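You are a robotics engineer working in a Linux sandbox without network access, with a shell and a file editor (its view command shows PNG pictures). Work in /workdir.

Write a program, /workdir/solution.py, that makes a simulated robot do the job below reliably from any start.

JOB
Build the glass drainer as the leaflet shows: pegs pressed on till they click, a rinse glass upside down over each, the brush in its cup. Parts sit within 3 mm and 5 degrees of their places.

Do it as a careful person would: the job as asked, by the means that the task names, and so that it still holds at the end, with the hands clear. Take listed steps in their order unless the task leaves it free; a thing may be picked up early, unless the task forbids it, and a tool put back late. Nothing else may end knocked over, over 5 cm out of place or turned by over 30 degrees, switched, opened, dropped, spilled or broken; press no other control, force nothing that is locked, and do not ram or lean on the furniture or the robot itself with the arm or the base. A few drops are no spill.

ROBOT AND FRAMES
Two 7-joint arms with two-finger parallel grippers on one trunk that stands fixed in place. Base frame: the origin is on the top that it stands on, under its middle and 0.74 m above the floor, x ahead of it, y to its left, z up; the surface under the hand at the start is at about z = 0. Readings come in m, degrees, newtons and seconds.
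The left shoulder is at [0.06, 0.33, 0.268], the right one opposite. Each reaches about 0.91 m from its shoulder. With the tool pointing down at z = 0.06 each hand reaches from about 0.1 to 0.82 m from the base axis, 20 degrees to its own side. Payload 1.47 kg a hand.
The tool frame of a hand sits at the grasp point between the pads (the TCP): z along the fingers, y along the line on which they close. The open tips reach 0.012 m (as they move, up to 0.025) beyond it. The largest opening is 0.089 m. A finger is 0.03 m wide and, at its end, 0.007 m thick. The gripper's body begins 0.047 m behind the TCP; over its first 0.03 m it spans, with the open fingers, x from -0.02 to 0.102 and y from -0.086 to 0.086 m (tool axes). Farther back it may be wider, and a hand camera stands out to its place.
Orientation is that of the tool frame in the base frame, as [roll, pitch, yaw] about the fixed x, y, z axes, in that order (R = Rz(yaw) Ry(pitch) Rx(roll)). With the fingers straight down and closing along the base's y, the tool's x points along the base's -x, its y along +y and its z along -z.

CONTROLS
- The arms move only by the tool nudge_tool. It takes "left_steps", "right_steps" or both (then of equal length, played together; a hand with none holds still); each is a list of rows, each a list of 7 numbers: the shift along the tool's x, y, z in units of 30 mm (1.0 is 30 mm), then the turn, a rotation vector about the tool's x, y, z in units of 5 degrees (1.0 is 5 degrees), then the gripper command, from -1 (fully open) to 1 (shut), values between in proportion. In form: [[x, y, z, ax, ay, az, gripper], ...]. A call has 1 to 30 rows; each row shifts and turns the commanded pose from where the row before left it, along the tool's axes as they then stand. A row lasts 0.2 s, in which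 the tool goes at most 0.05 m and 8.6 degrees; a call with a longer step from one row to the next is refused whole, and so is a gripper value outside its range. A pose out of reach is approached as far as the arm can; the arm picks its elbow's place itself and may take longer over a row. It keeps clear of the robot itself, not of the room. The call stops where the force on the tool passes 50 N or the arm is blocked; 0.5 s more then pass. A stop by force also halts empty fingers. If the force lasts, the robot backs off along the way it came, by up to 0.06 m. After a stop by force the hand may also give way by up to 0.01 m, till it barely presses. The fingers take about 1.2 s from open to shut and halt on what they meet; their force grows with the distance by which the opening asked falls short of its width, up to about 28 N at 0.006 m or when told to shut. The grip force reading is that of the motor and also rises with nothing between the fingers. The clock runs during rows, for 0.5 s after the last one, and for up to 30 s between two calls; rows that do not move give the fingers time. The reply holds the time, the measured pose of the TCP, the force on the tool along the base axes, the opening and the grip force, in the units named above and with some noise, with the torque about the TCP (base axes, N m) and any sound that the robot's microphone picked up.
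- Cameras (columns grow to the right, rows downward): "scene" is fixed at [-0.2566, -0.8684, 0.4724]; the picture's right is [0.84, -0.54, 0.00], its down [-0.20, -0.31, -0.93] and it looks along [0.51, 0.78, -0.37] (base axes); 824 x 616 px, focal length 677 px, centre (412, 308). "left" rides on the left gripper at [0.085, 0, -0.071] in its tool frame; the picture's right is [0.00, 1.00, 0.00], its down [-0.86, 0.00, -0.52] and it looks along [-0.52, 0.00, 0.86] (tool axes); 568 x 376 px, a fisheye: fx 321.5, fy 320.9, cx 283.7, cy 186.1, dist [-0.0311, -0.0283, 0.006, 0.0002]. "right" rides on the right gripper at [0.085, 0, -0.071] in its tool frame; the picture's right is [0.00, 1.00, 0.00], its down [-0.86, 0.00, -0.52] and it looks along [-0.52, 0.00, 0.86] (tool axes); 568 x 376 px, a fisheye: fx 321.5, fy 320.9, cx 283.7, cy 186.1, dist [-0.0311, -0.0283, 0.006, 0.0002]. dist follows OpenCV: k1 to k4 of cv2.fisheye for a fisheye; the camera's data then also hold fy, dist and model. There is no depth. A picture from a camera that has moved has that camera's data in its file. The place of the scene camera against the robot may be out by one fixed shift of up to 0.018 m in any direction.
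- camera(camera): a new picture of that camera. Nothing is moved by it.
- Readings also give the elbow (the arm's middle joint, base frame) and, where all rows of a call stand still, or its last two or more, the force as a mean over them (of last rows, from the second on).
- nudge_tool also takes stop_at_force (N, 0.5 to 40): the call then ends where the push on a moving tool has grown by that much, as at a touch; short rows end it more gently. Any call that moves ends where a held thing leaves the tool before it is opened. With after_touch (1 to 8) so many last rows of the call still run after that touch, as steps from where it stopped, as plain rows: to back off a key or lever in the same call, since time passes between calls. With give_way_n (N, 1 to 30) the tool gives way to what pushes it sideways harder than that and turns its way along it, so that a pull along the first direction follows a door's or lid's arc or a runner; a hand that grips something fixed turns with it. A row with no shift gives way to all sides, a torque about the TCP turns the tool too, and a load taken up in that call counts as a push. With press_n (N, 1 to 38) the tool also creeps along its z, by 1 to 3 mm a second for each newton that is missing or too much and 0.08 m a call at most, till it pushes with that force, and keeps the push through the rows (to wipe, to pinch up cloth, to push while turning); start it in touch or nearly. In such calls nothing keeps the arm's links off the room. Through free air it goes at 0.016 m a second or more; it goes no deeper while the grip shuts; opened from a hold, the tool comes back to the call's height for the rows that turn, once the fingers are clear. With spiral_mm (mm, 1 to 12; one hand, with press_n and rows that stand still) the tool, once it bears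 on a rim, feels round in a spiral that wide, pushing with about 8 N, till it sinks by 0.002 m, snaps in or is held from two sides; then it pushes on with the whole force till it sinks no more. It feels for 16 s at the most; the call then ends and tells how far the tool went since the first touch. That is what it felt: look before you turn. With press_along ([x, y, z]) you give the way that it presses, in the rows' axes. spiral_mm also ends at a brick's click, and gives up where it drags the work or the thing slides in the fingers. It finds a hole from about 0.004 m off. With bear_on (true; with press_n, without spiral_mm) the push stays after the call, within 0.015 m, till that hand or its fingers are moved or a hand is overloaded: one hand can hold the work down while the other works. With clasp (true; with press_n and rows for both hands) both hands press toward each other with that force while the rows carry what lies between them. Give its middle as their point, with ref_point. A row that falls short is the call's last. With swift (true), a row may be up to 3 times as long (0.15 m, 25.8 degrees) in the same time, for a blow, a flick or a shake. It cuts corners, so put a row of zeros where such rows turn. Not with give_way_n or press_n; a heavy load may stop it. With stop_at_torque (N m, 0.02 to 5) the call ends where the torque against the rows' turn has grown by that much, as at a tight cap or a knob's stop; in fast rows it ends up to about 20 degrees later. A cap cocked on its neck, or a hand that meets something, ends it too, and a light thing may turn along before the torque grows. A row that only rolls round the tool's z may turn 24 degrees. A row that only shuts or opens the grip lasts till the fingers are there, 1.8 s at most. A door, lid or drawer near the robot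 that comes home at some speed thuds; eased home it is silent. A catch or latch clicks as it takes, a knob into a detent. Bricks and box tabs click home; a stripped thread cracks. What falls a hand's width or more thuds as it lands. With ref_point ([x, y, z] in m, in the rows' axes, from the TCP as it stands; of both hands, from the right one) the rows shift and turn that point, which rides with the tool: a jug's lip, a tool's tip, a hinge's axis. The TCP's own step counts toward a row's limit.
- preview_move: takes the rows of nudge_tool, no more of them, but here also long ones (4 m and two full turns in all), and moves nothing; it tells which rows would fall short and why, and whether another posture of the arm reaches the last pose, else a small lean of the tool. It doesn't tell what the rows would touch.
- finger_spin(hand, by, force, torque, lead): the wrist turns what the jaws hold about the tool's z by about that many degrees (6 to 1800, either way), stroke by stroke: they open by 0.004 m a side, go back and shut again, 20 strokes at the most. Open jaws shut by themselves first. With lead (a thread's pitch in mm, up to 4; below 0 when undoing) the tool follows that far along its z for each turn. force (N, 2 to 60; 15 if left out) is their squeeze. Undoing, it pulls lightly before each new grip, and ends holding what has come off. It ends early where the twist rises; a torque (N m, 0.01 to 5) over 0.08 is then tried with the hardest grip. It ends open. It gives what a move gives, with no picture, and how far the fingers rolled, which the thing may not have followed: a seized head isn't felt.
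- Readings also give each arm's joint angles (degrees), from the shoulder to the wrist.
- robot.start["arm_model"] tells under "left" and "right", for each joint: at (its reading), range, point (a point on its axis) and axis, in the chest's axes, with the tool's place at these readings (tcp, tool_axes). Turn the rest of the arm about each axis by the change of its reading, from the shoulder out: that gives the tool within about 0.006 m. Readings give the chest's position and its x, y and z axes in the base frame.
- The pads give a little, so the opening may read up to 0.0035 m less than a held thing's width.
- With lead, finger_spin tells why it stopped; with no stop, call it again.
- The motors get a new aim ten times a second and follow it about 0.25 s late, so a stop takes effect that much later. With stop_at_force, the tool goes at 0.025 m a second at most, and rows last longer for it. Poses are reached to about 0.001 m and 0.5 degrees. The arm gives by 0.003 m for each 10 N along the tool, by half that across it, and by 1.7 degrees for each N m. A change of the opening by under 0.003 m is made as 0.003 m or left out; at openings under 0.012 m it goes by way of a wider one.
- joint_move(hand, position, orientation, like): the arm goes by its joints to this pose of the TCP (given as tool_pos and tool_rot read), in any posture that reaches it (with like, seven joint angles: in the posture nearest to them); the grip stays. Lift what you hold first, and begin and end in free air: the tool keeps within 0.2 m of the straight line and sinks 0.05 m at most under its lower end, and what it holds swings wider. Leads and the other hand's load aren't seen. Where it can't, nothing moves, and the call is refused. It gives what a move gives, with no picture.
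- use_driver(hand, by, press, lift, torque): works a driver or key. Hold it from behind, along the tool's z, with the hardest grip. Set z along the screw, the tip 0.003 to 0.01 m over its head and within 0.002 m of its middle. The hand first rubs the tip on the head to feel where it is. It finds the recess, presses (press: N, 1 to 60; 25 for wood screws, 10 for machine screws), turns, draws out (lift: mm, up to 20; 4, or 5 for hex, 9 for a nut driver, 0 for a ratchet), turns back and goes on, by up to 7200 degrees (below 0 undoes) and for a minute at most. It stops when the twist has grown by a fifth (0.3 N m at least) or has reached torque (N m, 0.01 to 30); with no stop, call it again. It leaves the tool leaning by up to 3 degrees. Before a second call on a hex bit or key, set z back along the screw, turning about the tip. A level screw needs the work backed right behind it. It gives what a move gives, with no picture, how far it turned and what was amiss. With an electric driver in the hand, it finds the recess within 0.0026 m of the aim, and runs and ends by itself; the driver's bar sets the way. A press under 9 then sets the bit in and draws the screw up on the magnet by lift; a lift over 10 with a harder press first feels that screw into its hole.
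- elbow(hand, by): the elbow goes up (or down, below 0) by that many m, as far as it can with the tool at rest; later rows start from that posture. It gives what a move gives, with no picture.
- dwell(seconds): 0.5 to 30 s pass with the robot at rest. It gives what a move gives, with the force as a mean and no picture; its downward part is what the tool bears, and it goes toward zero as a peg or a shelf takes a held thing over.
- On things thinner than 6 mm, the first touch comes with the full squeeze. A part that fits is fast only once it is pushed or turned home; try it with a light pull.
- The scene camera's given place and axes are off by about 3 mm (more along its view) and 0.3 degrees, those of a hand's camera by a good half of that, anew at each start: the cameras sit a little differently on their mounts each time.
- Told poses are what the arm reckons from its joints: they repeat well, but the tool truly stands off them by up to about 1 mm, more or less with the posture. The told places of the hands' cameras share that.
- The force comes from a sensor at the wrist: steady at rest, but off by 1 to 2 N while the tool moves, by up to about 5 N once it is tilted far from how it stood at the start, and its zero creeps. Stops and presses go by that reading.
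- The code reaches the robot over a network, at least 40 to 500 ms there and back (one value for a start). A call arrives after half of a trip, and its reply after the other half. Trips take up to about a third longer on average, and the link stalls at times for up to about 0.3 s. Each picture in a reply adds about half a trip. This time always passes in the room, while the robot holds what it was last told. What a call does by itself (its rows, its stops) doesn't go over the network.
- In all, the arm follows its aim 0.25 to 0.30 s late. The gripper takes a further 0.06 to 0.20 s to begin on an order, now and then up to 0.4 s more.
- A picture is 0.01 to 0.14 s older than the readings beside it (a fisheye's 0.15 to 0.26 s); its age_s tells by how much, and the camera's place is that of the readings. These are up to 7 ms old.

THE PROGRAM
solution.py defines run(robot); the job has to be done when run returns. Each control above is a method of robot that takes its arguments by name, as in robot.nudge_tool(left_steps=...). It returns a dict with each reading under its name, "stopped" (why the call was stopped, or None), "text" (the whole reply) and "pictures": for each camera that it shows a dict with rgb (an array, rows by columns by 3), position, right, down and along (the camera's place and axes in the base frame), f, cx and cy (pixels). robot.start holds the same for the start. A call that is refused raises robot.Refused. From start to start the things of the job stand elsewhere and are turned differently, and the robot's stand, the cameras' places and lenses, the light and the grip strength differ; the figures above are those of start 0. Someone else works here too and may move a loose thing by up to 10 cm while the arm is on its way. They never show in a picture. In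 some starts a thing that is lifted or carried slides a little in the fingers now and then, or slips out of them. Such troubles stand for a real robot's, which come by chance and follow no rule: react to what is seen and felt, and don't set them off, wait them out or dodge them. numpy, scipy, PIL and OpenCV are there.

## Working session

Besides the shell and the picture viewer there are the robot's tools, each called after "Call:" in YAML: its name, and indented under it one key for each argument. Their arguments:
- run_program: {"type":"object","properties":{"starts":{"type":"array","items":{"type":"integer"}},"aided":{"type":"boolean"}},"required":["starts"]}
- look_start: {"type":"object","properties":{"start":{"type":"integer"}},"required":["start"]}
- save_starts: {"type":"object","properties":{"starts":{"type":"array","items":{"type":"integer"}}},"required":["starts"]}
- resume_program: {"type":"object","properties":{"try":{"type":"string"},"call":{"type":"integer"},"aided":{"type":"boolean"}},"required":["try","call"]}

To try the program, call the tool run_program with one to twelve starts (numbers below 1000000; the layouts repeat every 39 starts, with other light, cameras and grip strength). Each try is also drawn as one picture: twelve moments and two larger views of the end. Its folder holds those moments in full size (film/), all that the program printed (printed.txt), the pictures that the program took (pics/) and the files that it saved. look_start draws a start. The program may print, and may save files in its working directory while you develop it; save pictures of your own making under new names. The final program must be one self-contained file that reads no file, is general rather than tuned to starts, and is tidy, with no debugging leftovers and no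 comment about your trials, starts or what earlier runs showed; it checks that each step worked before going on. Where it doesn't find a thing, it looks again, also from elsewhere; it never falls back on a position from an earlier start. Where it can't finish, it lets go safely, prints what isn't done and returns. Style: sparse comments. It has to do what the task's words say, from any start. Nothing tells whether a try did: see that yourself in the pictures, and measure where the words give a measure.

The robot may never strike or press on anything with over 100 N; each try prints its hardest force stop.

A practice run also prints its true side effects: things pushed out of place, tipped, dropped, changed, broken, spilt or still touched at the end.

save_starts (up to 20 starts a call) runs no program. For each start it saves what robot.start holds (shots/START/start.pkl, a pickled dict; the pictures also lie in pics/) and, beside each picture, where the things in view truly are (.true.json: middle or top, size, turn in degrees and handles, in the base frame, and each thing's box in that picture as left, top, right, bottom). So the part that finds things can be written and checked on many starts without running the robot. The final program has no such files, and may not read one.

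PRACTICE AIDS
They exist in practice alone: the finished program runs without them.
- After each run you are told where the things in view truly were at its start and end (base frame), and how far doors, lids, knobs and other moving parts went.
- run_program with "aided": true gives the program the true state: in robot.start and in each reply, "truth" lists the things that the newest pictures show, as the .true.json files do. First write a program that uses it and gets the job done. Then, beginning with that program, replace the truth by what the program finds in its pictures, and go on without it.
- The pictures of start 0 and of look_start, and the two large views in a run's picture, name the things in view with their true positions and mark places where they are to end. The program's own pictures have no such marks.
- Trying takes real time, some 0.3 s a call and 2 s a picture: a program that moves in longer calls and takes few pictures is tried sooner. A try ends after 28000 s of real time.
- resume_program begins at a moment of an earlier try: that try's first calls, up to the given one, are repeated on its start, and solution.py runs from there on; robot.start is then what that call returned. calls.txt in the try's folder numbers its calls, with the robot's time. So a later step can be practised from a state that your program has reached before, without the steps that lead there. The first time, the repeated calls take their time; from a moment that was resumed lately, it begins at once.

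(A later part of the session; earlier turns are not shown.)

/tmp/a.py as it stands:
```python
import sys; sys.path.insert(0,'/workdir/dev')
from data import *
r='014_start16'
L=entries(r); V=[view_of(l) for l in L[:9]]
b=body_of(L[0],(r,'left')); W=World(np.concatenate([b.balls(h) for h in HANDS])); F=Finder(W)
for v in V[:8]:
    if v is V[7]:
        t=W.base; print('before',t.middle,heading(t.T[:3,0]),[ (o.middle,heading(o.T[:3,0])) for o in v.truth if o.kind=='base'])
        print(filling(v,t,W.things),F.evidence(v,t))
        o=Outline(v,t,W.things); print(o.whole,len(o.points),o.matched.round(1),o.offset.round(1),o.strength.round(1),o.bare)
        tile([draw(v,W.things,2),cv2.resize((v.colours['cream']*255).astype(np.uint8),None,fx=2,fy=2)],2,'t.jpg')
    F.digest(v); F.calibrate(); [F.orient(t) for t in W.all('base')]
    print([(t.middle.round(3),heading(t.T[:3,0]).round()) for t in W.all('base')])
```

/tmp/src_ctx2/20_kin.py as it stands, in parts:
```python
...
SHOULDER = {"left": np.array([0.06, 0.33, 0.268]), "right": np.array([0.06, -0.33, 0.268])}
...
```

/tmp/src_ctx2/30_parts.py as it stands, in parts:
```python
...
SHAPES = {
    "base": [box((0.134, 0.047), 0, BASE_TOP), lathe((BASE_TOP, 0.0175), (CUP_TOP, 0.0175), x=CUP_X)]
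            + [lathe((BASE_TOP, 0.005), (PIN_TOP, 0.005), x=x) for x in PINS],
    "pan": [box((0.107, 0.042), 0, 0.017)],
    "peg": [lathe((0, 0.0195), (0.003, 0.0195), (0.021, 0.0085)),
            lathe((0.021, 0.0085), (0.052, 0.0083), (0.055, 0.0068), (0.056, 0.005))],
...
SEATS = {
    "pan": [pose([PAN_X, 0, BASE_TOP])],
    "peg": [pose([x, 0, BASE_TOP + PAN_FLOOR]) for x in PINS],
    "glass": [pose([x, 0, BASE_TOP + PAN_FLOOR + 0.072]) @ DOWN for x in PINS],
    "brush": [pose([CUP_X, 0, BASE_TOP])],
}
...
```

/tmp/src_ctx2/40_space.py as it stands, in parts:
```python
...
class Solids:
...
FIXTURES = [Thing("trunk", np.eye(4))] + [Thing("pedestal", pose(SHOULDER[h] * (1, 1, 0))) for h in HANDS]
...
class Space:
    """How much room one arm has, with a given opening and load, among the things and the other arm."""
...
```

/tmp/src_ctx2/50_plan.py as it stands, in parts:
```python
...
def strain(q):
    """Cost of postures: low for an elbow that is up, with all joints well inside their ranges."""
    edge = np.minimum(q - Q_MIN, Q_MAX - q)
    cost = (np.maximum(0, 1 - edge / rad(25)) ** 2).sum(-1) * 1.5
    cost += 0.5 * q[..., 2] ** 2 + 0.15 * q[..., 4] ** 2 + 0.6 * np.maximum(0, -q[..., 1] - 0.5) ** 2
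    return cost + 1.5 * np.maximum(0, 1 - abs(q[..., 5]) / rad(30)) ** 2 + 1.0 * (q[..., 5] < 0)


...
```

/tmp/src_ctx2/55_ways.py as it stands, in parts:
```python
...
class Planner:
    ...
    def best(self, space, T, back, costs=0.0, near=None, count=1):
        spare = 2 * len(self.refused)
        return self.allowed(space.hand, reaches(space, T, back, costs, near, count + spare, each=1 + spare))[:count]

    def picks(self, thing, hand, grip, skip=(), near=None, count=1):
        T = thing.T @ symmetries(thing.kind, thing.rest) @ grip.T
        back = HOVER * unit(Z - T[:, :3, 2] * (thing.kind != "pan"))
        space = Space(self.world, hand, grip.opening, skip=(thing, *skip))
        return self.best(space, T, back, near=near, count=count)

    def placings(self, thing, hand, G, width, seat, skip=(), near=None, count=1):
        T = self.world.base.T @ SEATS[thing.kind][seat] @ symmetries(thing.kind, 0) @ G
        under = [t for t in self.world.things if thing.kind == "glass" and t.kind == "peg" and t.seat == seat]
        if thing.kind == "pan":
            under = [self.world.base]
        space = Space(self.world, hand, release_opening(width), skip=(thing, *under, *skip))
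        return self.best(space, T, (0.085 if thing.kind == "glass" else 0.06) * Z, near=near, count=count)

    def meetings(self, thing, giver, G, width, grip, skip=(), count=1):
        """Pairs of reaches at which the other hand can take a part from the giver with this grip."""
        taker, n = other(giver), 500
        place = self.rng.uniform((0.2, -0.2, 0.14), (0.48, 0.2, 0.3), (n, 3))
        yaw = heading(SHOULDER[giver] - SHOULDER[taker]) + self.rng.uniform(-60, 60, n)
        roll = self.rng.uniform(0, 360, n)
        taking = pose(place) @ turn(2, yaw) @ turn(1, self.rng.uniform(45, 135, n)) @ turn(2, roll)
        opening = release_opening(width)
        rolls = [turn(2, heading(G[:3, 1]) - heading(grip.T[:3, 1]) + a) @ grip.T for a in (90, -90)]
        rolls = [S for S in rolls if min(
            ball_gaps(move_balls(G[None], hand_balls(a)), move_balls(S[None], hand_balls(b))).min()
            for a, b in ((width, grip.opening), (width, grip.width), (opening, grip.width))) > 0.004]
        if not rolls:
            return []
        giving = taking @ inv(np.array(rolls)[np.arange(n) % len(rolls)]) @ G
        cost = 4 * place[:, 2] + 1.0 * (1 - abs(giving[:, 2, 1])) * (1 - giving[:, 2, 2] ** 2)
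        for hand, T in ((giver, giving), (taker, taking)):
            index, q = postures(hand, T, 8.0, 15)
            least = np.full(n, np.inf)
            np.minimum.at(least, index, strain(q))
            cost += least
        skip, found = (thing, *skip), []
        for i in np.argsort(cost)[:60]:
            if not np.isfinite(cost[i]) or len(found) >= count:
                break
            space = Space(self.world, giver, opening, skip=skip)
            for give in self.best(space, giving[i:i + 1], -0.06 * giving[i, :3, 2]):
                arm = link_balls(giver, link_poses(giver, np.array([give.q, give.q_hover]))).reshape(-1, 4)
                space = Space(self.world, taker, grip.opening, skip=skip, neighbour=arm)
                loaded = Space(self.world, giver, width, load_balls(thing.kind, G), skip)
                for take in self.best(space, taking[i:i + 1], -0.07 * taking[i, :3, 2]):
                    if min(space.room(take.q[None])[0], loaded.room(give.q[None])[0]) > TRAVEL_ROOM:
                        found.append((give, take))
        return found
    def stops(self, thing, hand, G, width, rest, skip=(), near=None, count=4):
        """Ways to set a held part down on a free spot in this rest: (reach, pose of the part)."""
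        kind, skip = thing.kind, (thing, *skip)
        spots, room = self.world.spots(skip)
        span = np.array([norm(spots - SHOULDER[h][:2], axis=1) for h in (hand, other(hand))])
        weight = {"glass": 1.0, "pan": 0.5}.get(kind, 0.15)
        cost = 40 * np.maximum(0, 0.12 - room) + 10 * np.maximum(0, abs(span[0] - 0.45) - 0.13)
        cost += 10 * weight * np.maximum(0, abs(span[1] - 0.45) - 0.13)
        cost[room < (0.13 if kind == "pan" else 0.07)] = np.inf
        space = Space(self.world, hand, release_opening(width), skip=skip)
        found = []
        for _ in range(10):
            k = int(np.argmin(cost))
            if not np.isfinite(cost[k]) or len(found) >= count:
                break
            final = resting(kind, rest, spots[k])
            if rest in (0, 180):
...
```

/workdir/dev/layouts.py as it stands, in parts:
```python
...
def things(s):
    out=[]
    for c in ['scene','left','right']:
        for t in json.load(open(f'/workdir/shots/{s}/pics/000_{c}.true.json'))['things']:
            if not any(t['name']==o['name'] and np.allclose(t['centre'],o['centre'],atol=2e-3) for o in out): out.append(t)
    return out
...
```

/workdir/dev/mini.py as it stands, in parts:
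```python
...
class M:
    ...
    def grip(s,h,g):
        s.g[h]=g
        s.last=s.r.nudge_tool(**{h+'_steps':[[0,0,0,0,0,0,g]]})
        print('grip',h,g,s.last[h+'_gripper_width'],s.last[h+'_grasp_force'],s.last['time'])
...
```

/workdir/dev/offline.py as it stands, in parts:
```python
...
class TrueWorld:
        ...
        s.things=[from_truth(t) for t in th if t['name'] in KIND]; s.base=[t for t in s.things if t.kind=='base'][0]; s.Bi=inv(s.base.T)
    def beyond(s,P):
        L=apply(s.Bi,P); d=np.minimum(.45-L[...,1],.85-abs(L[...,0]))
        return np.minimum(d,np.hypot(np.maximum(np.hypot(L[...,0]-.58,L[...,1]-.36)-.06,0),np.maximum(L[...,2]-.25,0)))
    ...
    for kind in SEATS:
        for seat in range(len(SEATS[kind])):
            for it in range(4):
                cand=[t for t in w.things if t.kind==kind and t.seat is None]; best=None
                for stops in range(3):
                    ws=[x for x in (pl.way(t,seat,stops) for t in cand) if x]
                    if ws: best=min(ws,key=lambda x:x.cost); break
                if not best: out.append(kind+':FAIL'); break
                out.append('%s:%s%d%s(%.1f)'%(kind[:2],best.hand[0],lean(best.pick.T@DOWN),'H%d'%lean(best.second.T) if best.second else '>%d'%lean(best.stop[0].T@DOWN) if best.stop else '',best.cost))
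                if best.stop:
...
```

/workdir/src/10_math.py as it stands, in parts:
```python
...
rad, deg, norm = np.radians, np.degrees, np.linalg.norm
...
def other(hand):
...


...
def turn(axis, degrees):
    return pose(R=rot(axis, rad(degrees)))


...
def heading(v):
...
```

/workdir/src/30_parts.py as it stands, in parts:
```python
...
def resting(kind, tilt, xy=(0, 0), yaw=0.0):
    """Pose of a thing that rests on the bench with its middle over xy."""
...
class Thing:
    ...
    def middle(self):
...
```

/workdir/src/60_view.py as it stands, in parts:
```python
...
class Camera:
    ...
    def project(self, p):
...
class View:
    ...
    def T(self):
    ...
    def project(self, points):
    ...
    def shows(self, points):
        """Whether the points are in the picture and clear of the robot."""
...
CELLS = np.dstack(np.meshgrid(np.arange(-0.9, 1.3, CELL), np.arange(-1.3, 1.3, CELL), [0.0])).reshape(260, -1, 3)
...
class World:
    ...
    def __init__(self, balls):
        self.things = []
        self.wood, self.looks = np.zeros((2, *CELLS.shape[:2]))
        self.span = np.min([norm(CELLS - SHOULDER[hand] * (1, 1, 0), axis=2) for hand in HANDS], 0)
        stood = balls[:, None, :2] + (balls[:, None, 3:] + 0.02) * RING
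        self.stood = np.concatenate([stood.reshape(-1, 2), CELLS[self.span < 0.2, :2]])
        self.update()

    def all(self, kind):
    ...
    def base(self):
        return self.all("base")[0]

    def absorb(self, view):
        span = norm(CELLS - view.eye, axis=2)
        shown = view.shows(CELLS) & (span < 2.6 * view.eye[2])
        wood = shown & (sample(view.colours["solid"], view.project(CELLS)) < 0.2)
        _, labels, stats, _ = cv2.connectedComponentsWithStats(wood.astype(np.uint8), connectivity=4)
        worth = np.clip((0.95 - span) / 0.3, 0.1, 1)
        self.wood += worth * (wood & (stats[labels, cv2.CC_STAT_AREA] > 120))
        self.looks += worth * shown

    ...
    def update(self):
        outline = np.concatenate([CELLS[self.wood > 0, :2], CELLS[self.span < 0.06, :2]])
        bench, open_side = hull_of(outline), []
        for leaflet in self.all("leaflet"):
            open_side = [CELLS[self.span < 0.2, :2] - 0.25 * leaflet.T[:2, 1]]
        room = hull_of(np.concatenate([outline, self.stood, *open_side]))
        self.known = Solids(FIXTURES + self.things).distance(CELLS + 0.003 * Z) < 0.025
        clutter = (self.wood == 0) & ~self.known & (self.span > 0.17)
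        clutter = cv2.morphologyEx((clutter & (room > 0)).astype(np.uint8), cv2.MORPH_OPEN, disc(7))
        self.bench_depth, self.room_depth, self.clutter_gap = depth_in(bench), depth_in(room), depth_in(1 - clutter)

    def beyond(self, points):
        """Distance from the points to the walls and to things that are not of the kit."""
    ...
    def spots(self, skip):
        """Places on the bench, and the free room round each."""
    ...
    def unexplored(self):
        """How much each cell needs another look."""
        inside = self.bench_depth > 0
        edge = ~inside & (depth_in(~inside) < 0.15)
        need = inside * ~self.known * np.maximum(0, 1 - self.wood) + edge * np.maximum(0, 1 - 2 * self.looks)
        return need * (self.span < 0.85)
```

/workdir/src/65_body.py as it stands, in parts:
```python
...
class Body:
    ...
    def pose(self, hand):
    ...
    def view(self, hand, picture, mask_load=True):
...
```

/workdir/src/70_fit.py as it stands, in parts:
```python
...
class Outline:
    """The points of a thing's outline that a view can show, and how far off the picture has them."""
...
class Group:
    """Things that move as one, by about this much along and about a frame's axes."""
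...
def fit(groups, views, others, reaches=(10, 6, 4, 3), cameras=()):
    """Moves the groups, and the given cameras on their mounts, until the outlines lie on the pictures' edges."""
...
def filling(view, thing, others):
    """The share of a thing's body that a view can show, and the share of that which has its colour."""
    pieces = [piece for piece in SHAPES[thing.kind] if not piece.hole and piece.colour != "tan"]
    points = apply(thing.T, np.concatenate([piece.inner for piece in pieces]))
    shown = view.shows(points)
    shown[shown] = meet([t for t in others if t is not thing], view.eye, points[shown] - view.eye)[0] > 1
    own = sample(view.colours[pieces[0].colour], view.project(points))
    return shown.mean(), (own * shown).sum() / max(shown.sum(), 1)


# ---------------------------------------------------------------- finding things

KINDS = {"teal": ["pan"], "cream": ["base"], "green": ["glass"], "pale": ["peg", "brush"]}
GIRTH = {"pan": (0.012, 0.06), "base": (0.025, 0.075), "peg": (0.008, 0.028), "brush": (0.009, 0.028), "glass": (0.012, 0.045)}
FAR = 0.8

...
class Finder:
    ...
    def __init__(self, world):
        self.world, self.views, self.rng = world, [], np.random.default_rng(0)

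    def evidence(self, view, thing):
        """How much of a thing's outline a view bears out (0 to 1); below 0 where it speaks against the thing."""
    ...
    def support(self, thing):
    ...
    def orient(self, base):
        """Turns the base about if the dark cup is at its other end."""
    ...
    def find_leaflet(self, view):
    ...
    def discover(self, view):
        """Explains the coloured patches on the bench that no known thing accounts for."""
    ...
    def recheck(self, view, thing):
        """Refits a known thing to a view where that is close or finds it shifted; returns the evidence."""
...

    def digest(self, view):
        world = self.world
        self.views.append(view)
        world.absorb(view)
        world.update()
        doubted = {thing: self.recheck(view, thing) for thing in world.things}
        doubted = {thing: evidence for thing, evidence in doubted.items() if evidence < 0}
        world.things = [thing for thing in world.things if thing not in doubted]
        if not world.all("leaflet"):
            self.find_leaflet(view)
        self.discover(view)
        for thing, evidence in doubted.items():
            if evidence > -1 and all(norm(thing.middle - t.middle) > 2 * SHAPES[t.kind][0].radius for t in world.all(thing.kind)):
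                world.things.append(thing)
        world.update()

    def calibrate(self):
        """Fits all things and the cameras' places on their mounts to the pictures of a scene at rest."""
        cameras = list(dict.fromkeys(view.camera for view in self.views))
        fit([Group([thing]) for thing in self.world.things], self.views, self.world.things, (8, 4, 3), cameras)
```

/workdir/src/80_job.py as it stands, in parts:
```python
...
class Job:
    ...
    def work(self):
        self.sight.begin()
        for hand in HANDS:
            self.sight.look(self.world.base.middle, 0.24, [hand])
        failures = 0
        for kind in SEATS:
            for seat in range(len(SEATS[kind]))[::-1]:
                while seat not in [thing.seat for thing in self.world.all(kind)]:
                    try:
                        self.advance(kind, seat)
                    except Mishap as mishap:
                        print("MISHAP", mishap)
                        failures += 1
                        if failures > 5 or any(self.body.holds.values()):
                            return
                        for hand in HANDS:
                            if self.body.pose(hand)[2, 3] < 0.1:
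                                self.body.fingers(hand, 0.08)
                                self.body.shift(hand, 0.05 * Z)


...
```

View /workdir/view/t.jpg

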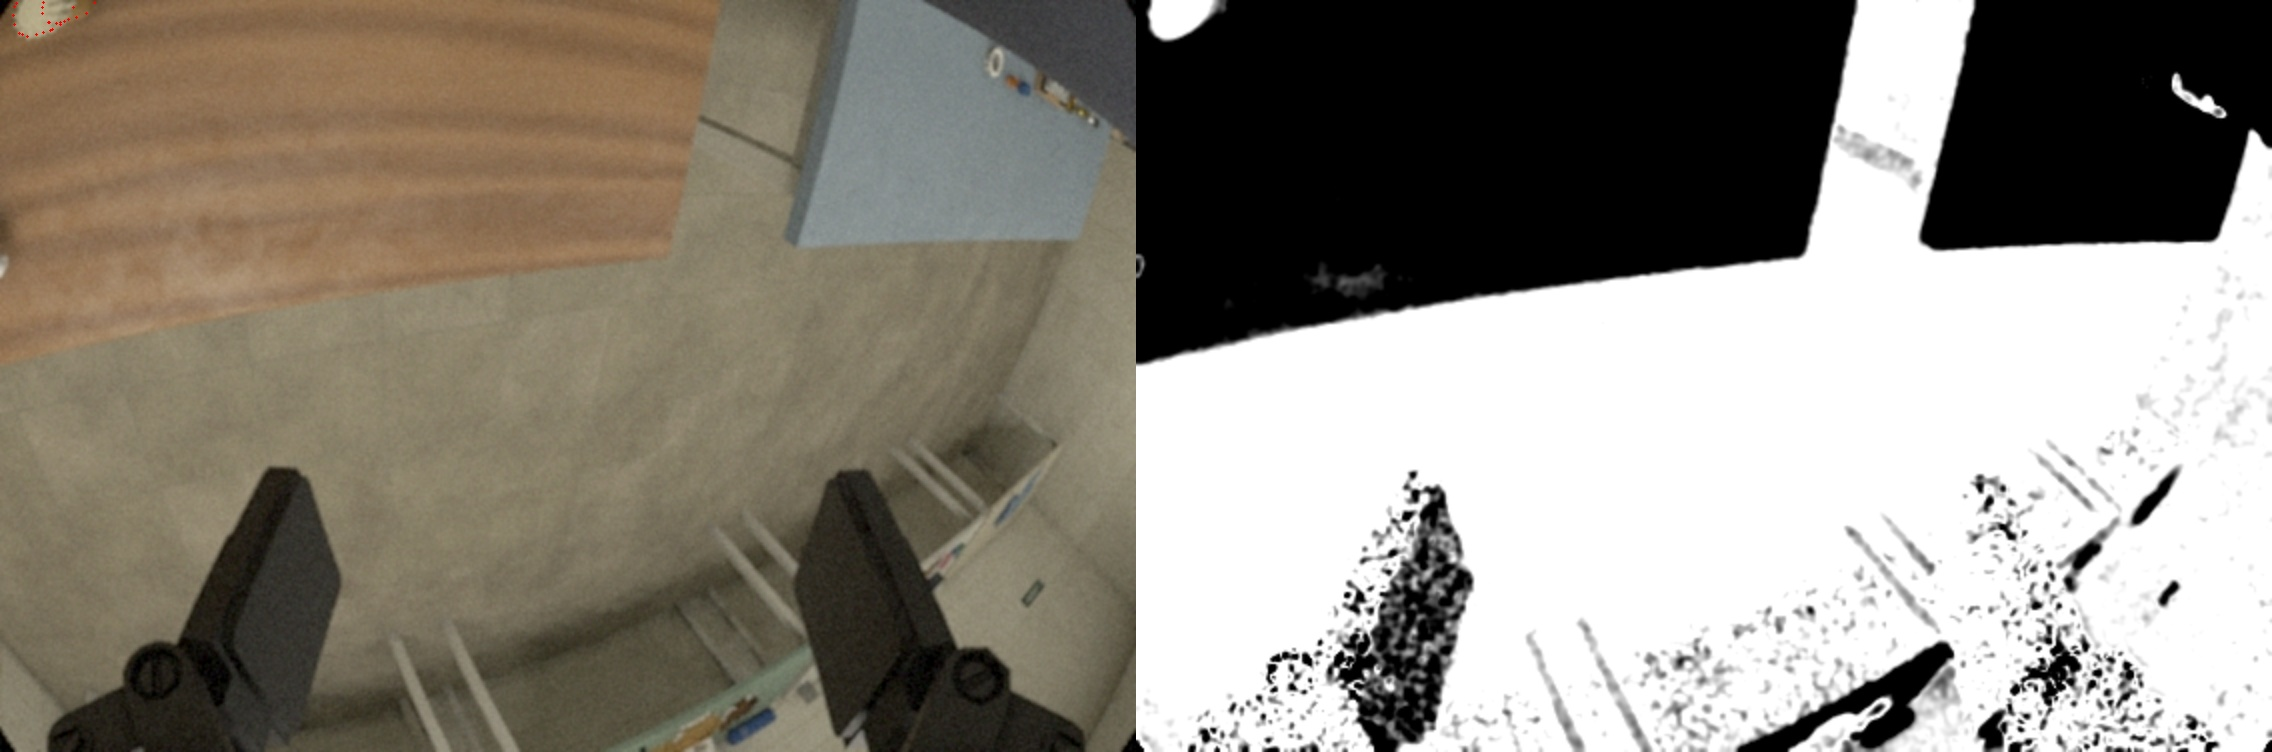

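```bash
cd /workdir; sed -i 's/V\[:8\]/V[:9]/; s/V\[7\]/V[8]/; s/tile(\[draw(v,W.things,2),cv2.resize((v.colours\[.cream.\]\*255).astype(np.uint8),None,fx=2,fy=2)\],2/tile([draw(v,W.things,2)[:400,:700],cv2.resize((v.colours["cream"]*255).astype(np.uint8),None,fx=2,fy=2)[:400,:700]],2/' /tmp/a.py; python3 /tmp/a.py
```

```text
[]
[(array([0.25 , 0.171, 0.009]), np.float64(-135.0))]
[(array([0.25 , 0.171, 0.009]), np.float64(-135.0))]
[(array([0.25 , 0.172, 0.009]), np.float64(-135.0))]
[(array([0.251, 0.172, 0.009]), np.float64(-135.0))]
[(array([0.254, 0.169, 0.009]), np.float64(-134.0))]
[(array([0.254, 0.169, 0.009]), np.float64(-134.0))]
[(array([0.254, 0.169, 0.009]), np.float64(-134.0))]
before [0.25394937 0.16918012 0.009     ] -134.05717224387564 [(array([0.255, 0.17 , 0.009]), np.float64(-135.0))]
(np.float64(0.765625), np.float64(0.6296256318384287)) -0.5
105 76 [0.6 1.  1.  1.  1.  1.  0.9 0.9 1.  1.  0.9 0.9 0.9 0.8 0.8 0.8 0.7 0.7
 0.7 0.7 0.7 0.6 0.6 0.6 0.6 0.5 0.4 0.3 0.4 0.4 0.5 0.5 0.6 0.5 0.6 0.6
 0.7 0.8 1.  1.  0.7 1.  0.9 1.  1.  0.9 0.9 0.1 0.  0.  0.9 0.9 0.9 0.8
 0.7 0.7 0.7 0.7 0.7 0.6 0.7 0.6 0.6 0.6 0.5 0.6 0.5 0.5 0.5 0.5 0.5 0.4
 0.  0.8 0.7 0.8] [-1.6 -0.1 -0.2 -0.1 -0.   0.3  0.5  0.5  0.5  0.3  0.5  0.8  0.8  0.9
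  0.9  0.9  1.3  1.2  1.3  1.2  1.3  1.7  1.7  1.5  1.7  2.1 -2.3 -2.8
 -2.3 -2.7 -2.  -2.  -1.5 -1.8 -1.5 -1.5  1.2 -0.8 -0.  -0.4 -1.2 -0.3
 -0.5 -0.4 -0.4 -0.6 -0.5  5.3  3.6 -0.4 -0.5 -0.8 -0.8 -1.1 -1.1 -1.2
 -1.2 -1.3 -1.4 -1.5 -1.4 -1.6 -1.7 -1.7 -1.8 -1.8 -1.9 -1.9 -2.  -2.
 -2.  -2.2  4.1 -1.1 -1.3 -1.1] [0.9 1.  0.9 0.9 0.9 1.  1.  1.  1.  0.8 1.  0.9 1.  0.8 1.  0.4 1.  1.
 1.  1.  0.9 1.  1.  1.  1.  1.  1.  1.  1.  1.  1.  1.  1.  1.  1.  1.
 1.  0.7 1.  1.  1.  1.  1.  1.  1.  1.  1.  0.6 0.2 0.1 0.9 1.  1.  1.
 1.  1.  1.  1.  1.  0.9 0.8 0.8 0.8 1.  1.  1.  1.  1.  1.  1.  1.  1.
 0.2 1.  1.  1. ] [1. 1. 1. 1. 1. 1. 1. 1. 1. 1. 1. 1. 1. 1. 1. 1. 1. 1. 1. 1. 1. 1. 1. 1.
 1. 1. 1. 1. 1. 1. 1. 1. 1. 1. 1. 1. 1. 1. 1. 1. 1. 1. 1. 1. 1. 1. 1. 0.
 0. 1. 1. 1. 1. 1. 1. 1. 1. 1. 1. 1. 1. 1. 1. 1. 1. 1. 1. 1. 1. 1. 1. 1.
 1. 1. 1. 1.]
[(array([0.28 , 0.194, 0.009]), np.float64(45.0))]
```

View /workdir/view/t.jpg

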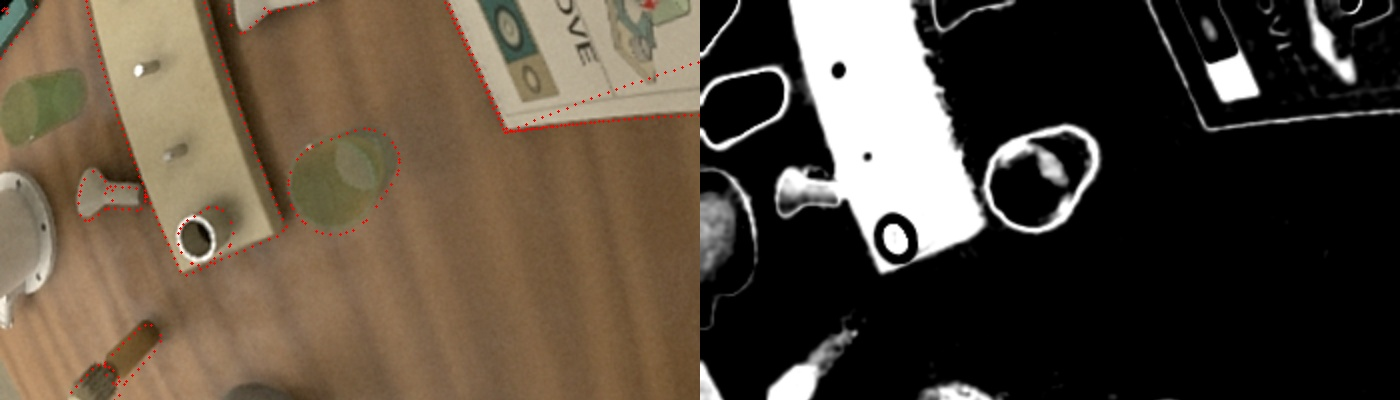

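```bash
cd /workdir; cp -r src /tmp/src_ctx3; python3 - <<'E'
import re
def sub(f,a,b):
    s=open(f).read(); assert s.count(a)==1,(f,a,s.count(a)); open(f,'w').write(s.replace(a,b))
f='src/60_view.py'
sub(f,'''        self.wood, self.looks = np.zeros((2, *CELLS.shape[:2]))
''','''        self.wood, self.clear, self.looks = np.zeros((3, *CELLS.shape[:2]))
        self.known = np.zeros(CELLS.shape[:2], bool)
''')
sub(f,'''        return self.all("base")[0]

''','''        return self.all("base")[0]

    @property
    def assembly(self):
        return self.all("base") + [thing for thing in self.things if thing.seat is not None]

''')
sub(f,'''        self.wood += worth * (wood & (stats[labels, cv2.CC_STAT_AREA] > 120))
''','''        wood = worth * (wood & (stats[labels, cv2.CC_STAT_AREA] > 120))
        self.wood += wood
        self.clear += wood
''')
sub(f,'''        self.known = Solids(FIXTURES + self.things).distance(CELLS + 0.003 * Z) < 0.025
''','''        self.covered = Solids(FIXTURES + self.things).distance(CELLS + 0.003 * Z) < 0.025
        self.known |= self.covered
''')
sub(f,'''        need = inside * ~self.known * np.maximum(0, 1 - self.wood) + edge''','''        need = inside * ~self.covered * np.maximum(0, 1 - self.clear) + edge''')
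f='src/70_fit.py'
sub(f,'''if not piece.hole and piece.colour != "tan"]
    points = apply''','''if not piece.hole and piece.colour == colour]
    points = apply''')
sub(f,'''    pieces = [piece for piece in SHAPES[thing.kind] if not piece.hole and piece.colour == colour]''','''    colour = SHAPES[thing.kind][0].colour
    pieces = [piece for piece in SHAPES[thing.kind] if not piece.hole and piece.colour == colour]''')
sub(f,'view.colours[pieces[0].colour], view.project(points)','view.colours[colour], view.project(points)')
sub(f,'''    return shown.mean(), (own * shown).sum() / max(shown.sum(), 1)
''','''    return shown.mean(), (own * shown).sum() / max(shown.sum(), 1)


def agreement(views, things, others):
    """The share of the things' outlines that lies on the pictures' edges; None where too little shows."""
    matched = np.concatenate([Outline(view, thing, others).matched for view in views for thing in things])
    return matched.mean() if len(matched) >= 25 else None
''')
sub(f,'''        self.world, self.views, self.rng = world, [], np.random.default_rng(0)
''','''        self.world, self.views, self.rng = world, [], np.random.default_rng(0)
        self.evidences = {}
''')
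s=open(f).read()
a=s.index('    def digest(self, view):'); b=s.index('    def calibrate')
s=s[:a]+'''    def flip(self, glass):
        """Turns a standing glass over if the pictures speak for that."""
        before, held = glass.T, self.support(glass)
        glass.T = resting("glass", 180 - glass.rest, glass.middle)
        fit([Group([glass])], self.views, self.world.things, (6, 4, 3))
        if self.support(glass) < held * (1.2 if glass.rest else 1.0):
            glass.T = before

    def digest(self, view):
        world = self.world
        self.views.append(view)
        world.absorb(view)
        world.update()
        built = world.assembly if len(world.assembly) > 1 else []
        self.evidences = {thing: self.recheck(view, thing) for thing in world.things if thing not in built}
        doubted = {thing: evidence for thing, evidence in self.evidences.items() if evidence < 0}
        world.things = [thing for thing in world.things if thing not in doubted]
        if not world.all("leaflet"):
            self.find_leaflet(view)
        self.discover(view)
        for thing, evidence in doubted.items():
            if evidence > -1 and all(norm(thing.middle - t.middle) > 2 * SHAPES[t.kind][0].radius for t in world.all(thing.kind)):
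                world.things.append(thing)
        for glass in world.all("glass"):
            if self.evidences.get(glass) and glass.rest in (0, 180) and glass.middle[2] < 0.04:
                self.flip(glass)
        for base in [] if built else world.all("base"):
            self.orient(base)
        world.update()

'''+s[b:]
open(f,'w').write(s)

f='src/50_plan.py'
sub(f,'''    cost += 0.5 * q[..., 2] ** 2 + 0.15 * q[..., 4] ** 2 + 0.6 * np.maximum(0, -q[..., 1] - 0.5) ** 2
''','''    cost += 0.5 * q[..., 2] ** 2 + 0.15 * q[..., 4] ** 2 + 0.6 * np.maximum(0, -q[..., 1] - 0.5) ** 2
    cost += 1.5 * np.maximum(0, abs(q[..., 0]) - 1.7) ** 2
''')
f='src/55_ways.py'
sub(f,'''        taker, n = other(giver), 500
        place = self.rng.uniform((0.2, -0.2, 0.14), (0.48, 0.2, 0.3), (n, 3))
        yaw = heading(SHOULDER[giver] - SHOULDER[taker]) + self.rng.uniform(-60, 60, n)
        roll = self.rng.uniform(0, 360, n)
        taking = pose(place) @ turn(2, yaw) @ turn(1, self.rng.uniform(45, 135, n)) @ turn(2, roll)
''','''        taker, n, rng = other(giver), 1200, np.random.default_rng(0)
        place = rng.uniform((0.2, -0.2, 0.14), (0.48, 0.2, 0.3), (n, 3))
        yaw = heading(SHOULDER[giver] - SHOULDER[taker]) + rng.uniform(-60, 60, n)
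        taking = pose(place) @ turn(2, yaw) @ turn(1, rng.uniform(45, 135, n)) @ turn(2, rng.uniform(0, 360, n))
''')
sub(f,'for i in np.argsort(cost)[:60]:\n            if not np.isfinite(cost[i]) or len(found) >= count:\n                break\n            space = Space(self.world, giver','for i in np.argsort(cost)[:120]:\n            if not np.isfinite(cost[i]) or len(found) >= count:\n                break\n            space = Space(self.world, giver')
sub(f,'''        cost[room < (0.13''','''        cost += 20 * np.maximum(0, 0.2 - spots[:, 0])
        cost[room < (0.13''')
sub(f,'''        space = Space(self.world, hand, grip.opening, skip=(thing, *skip))
        return self.best(space, T, back, near=near, count=count)
''','''        space = Space(self.world, hand, grip.opening, skip=(thing, *self.under(thing.kind, thing.T), *skip))
        return self.best(space, T, back, near=near, count=count)
''')
sub(f,'''        under = [t for t in self.world.things if thing.kind == "glass" and t.kind == "peg" and t.seat == seat]
        if thing.kind == "pan":
            under = [self.world.base]
''','''        under = self.under(thing.kind, self.world.base.T @ SEATS[thing.kind][seat])
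''')
sub(f,'''    def picks(self''','''    def under(self, kind, T):
        """What a part at this pose covers so closely that the fingers need not keep off it."""
        if kind == "pan":
            return self.world.all("base") if T[2, 3] > 0.01 else []
        return [peg for peg in self.world.all("peg") if kind == "glass" and norm((peg.T - T)[:2, 3]) < 0.012]

    def picks(self''')
s=open(f).read().rstrip('\n')+'''

    def any_way(self, things, seat, skip=(), least=0):
        for stops in range(least, 3):
            ways = [way for way in (self.way(thing, seat, stops, skip) for thing in things) if way]
            if ways:
                return min(ways, key=lambda way: way.cost)
        return None

    def choose(self, kind, seat):
        """The best way to fill a seat; where other parts hem in all that could, a way to move one of those aside."""
        loose = [thing for thing in self.world.things if thing.seat is None and thing.kind in SEATS]
        wanted = [thing for thing in loose if thing.kind == kind]
        way = self.any_way(wanted, seat)
        pairs = [(norm(a.middle - b.middle), a, b) for a in wanted for b in loose if a is not b]
        for distance, thing, neighbour in sorted(pairs, key=lambda pair: pair[0]):
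            if not way and distance < 0.2 and self.any_way([thing], seat, (neighbour,)):
                way = self.any_way([neighbour], 0, least=1)
        return way
'''
open(f,'w').write(s)

f='dev/offline.py'
sub(f,'''                cand=[t for t in w.things if t.kind==kind and t.seat is None]; best=None
                for stops in range(3):
                    ws=[x for x in (pl.way(t,seat,stops) for t in cand) if x]
                    if ws: best=min(ws,key=lambda x:x.cost); break
''','''                best=pl.choose(kind,seat)
''')
sub(f,"%(kind[:2],best","%(best.thing.kind[:2],best")
sub(f,"for seat in range(len(SEATS[kind])):","for seat in range(len(SEATS[kind]))[::-1]:")
sub(f,"for it in range(4)","for it in range(6)")
sub(f,"    def beyond(s,P):","    def all(s,k): return [t for t in s.things if t.kind==k]\n    def beyond(s,P):")
E
export OMP_NUM_THREADS=1; (python3 dev/offline.py $(seq 0 2 38) > /tmp/o1.txt 2>&1) & (python3 dev/offline.py $(seq 1 2 37) > /tmp/o2.txt 2>&1); wait; sort -n /tmp/o1.txt /tmp/o2.txt
```

```text
Still running in the background as job /tmp/bash_jobs.1000/ad1e35a567d7 (pid 3468).
```

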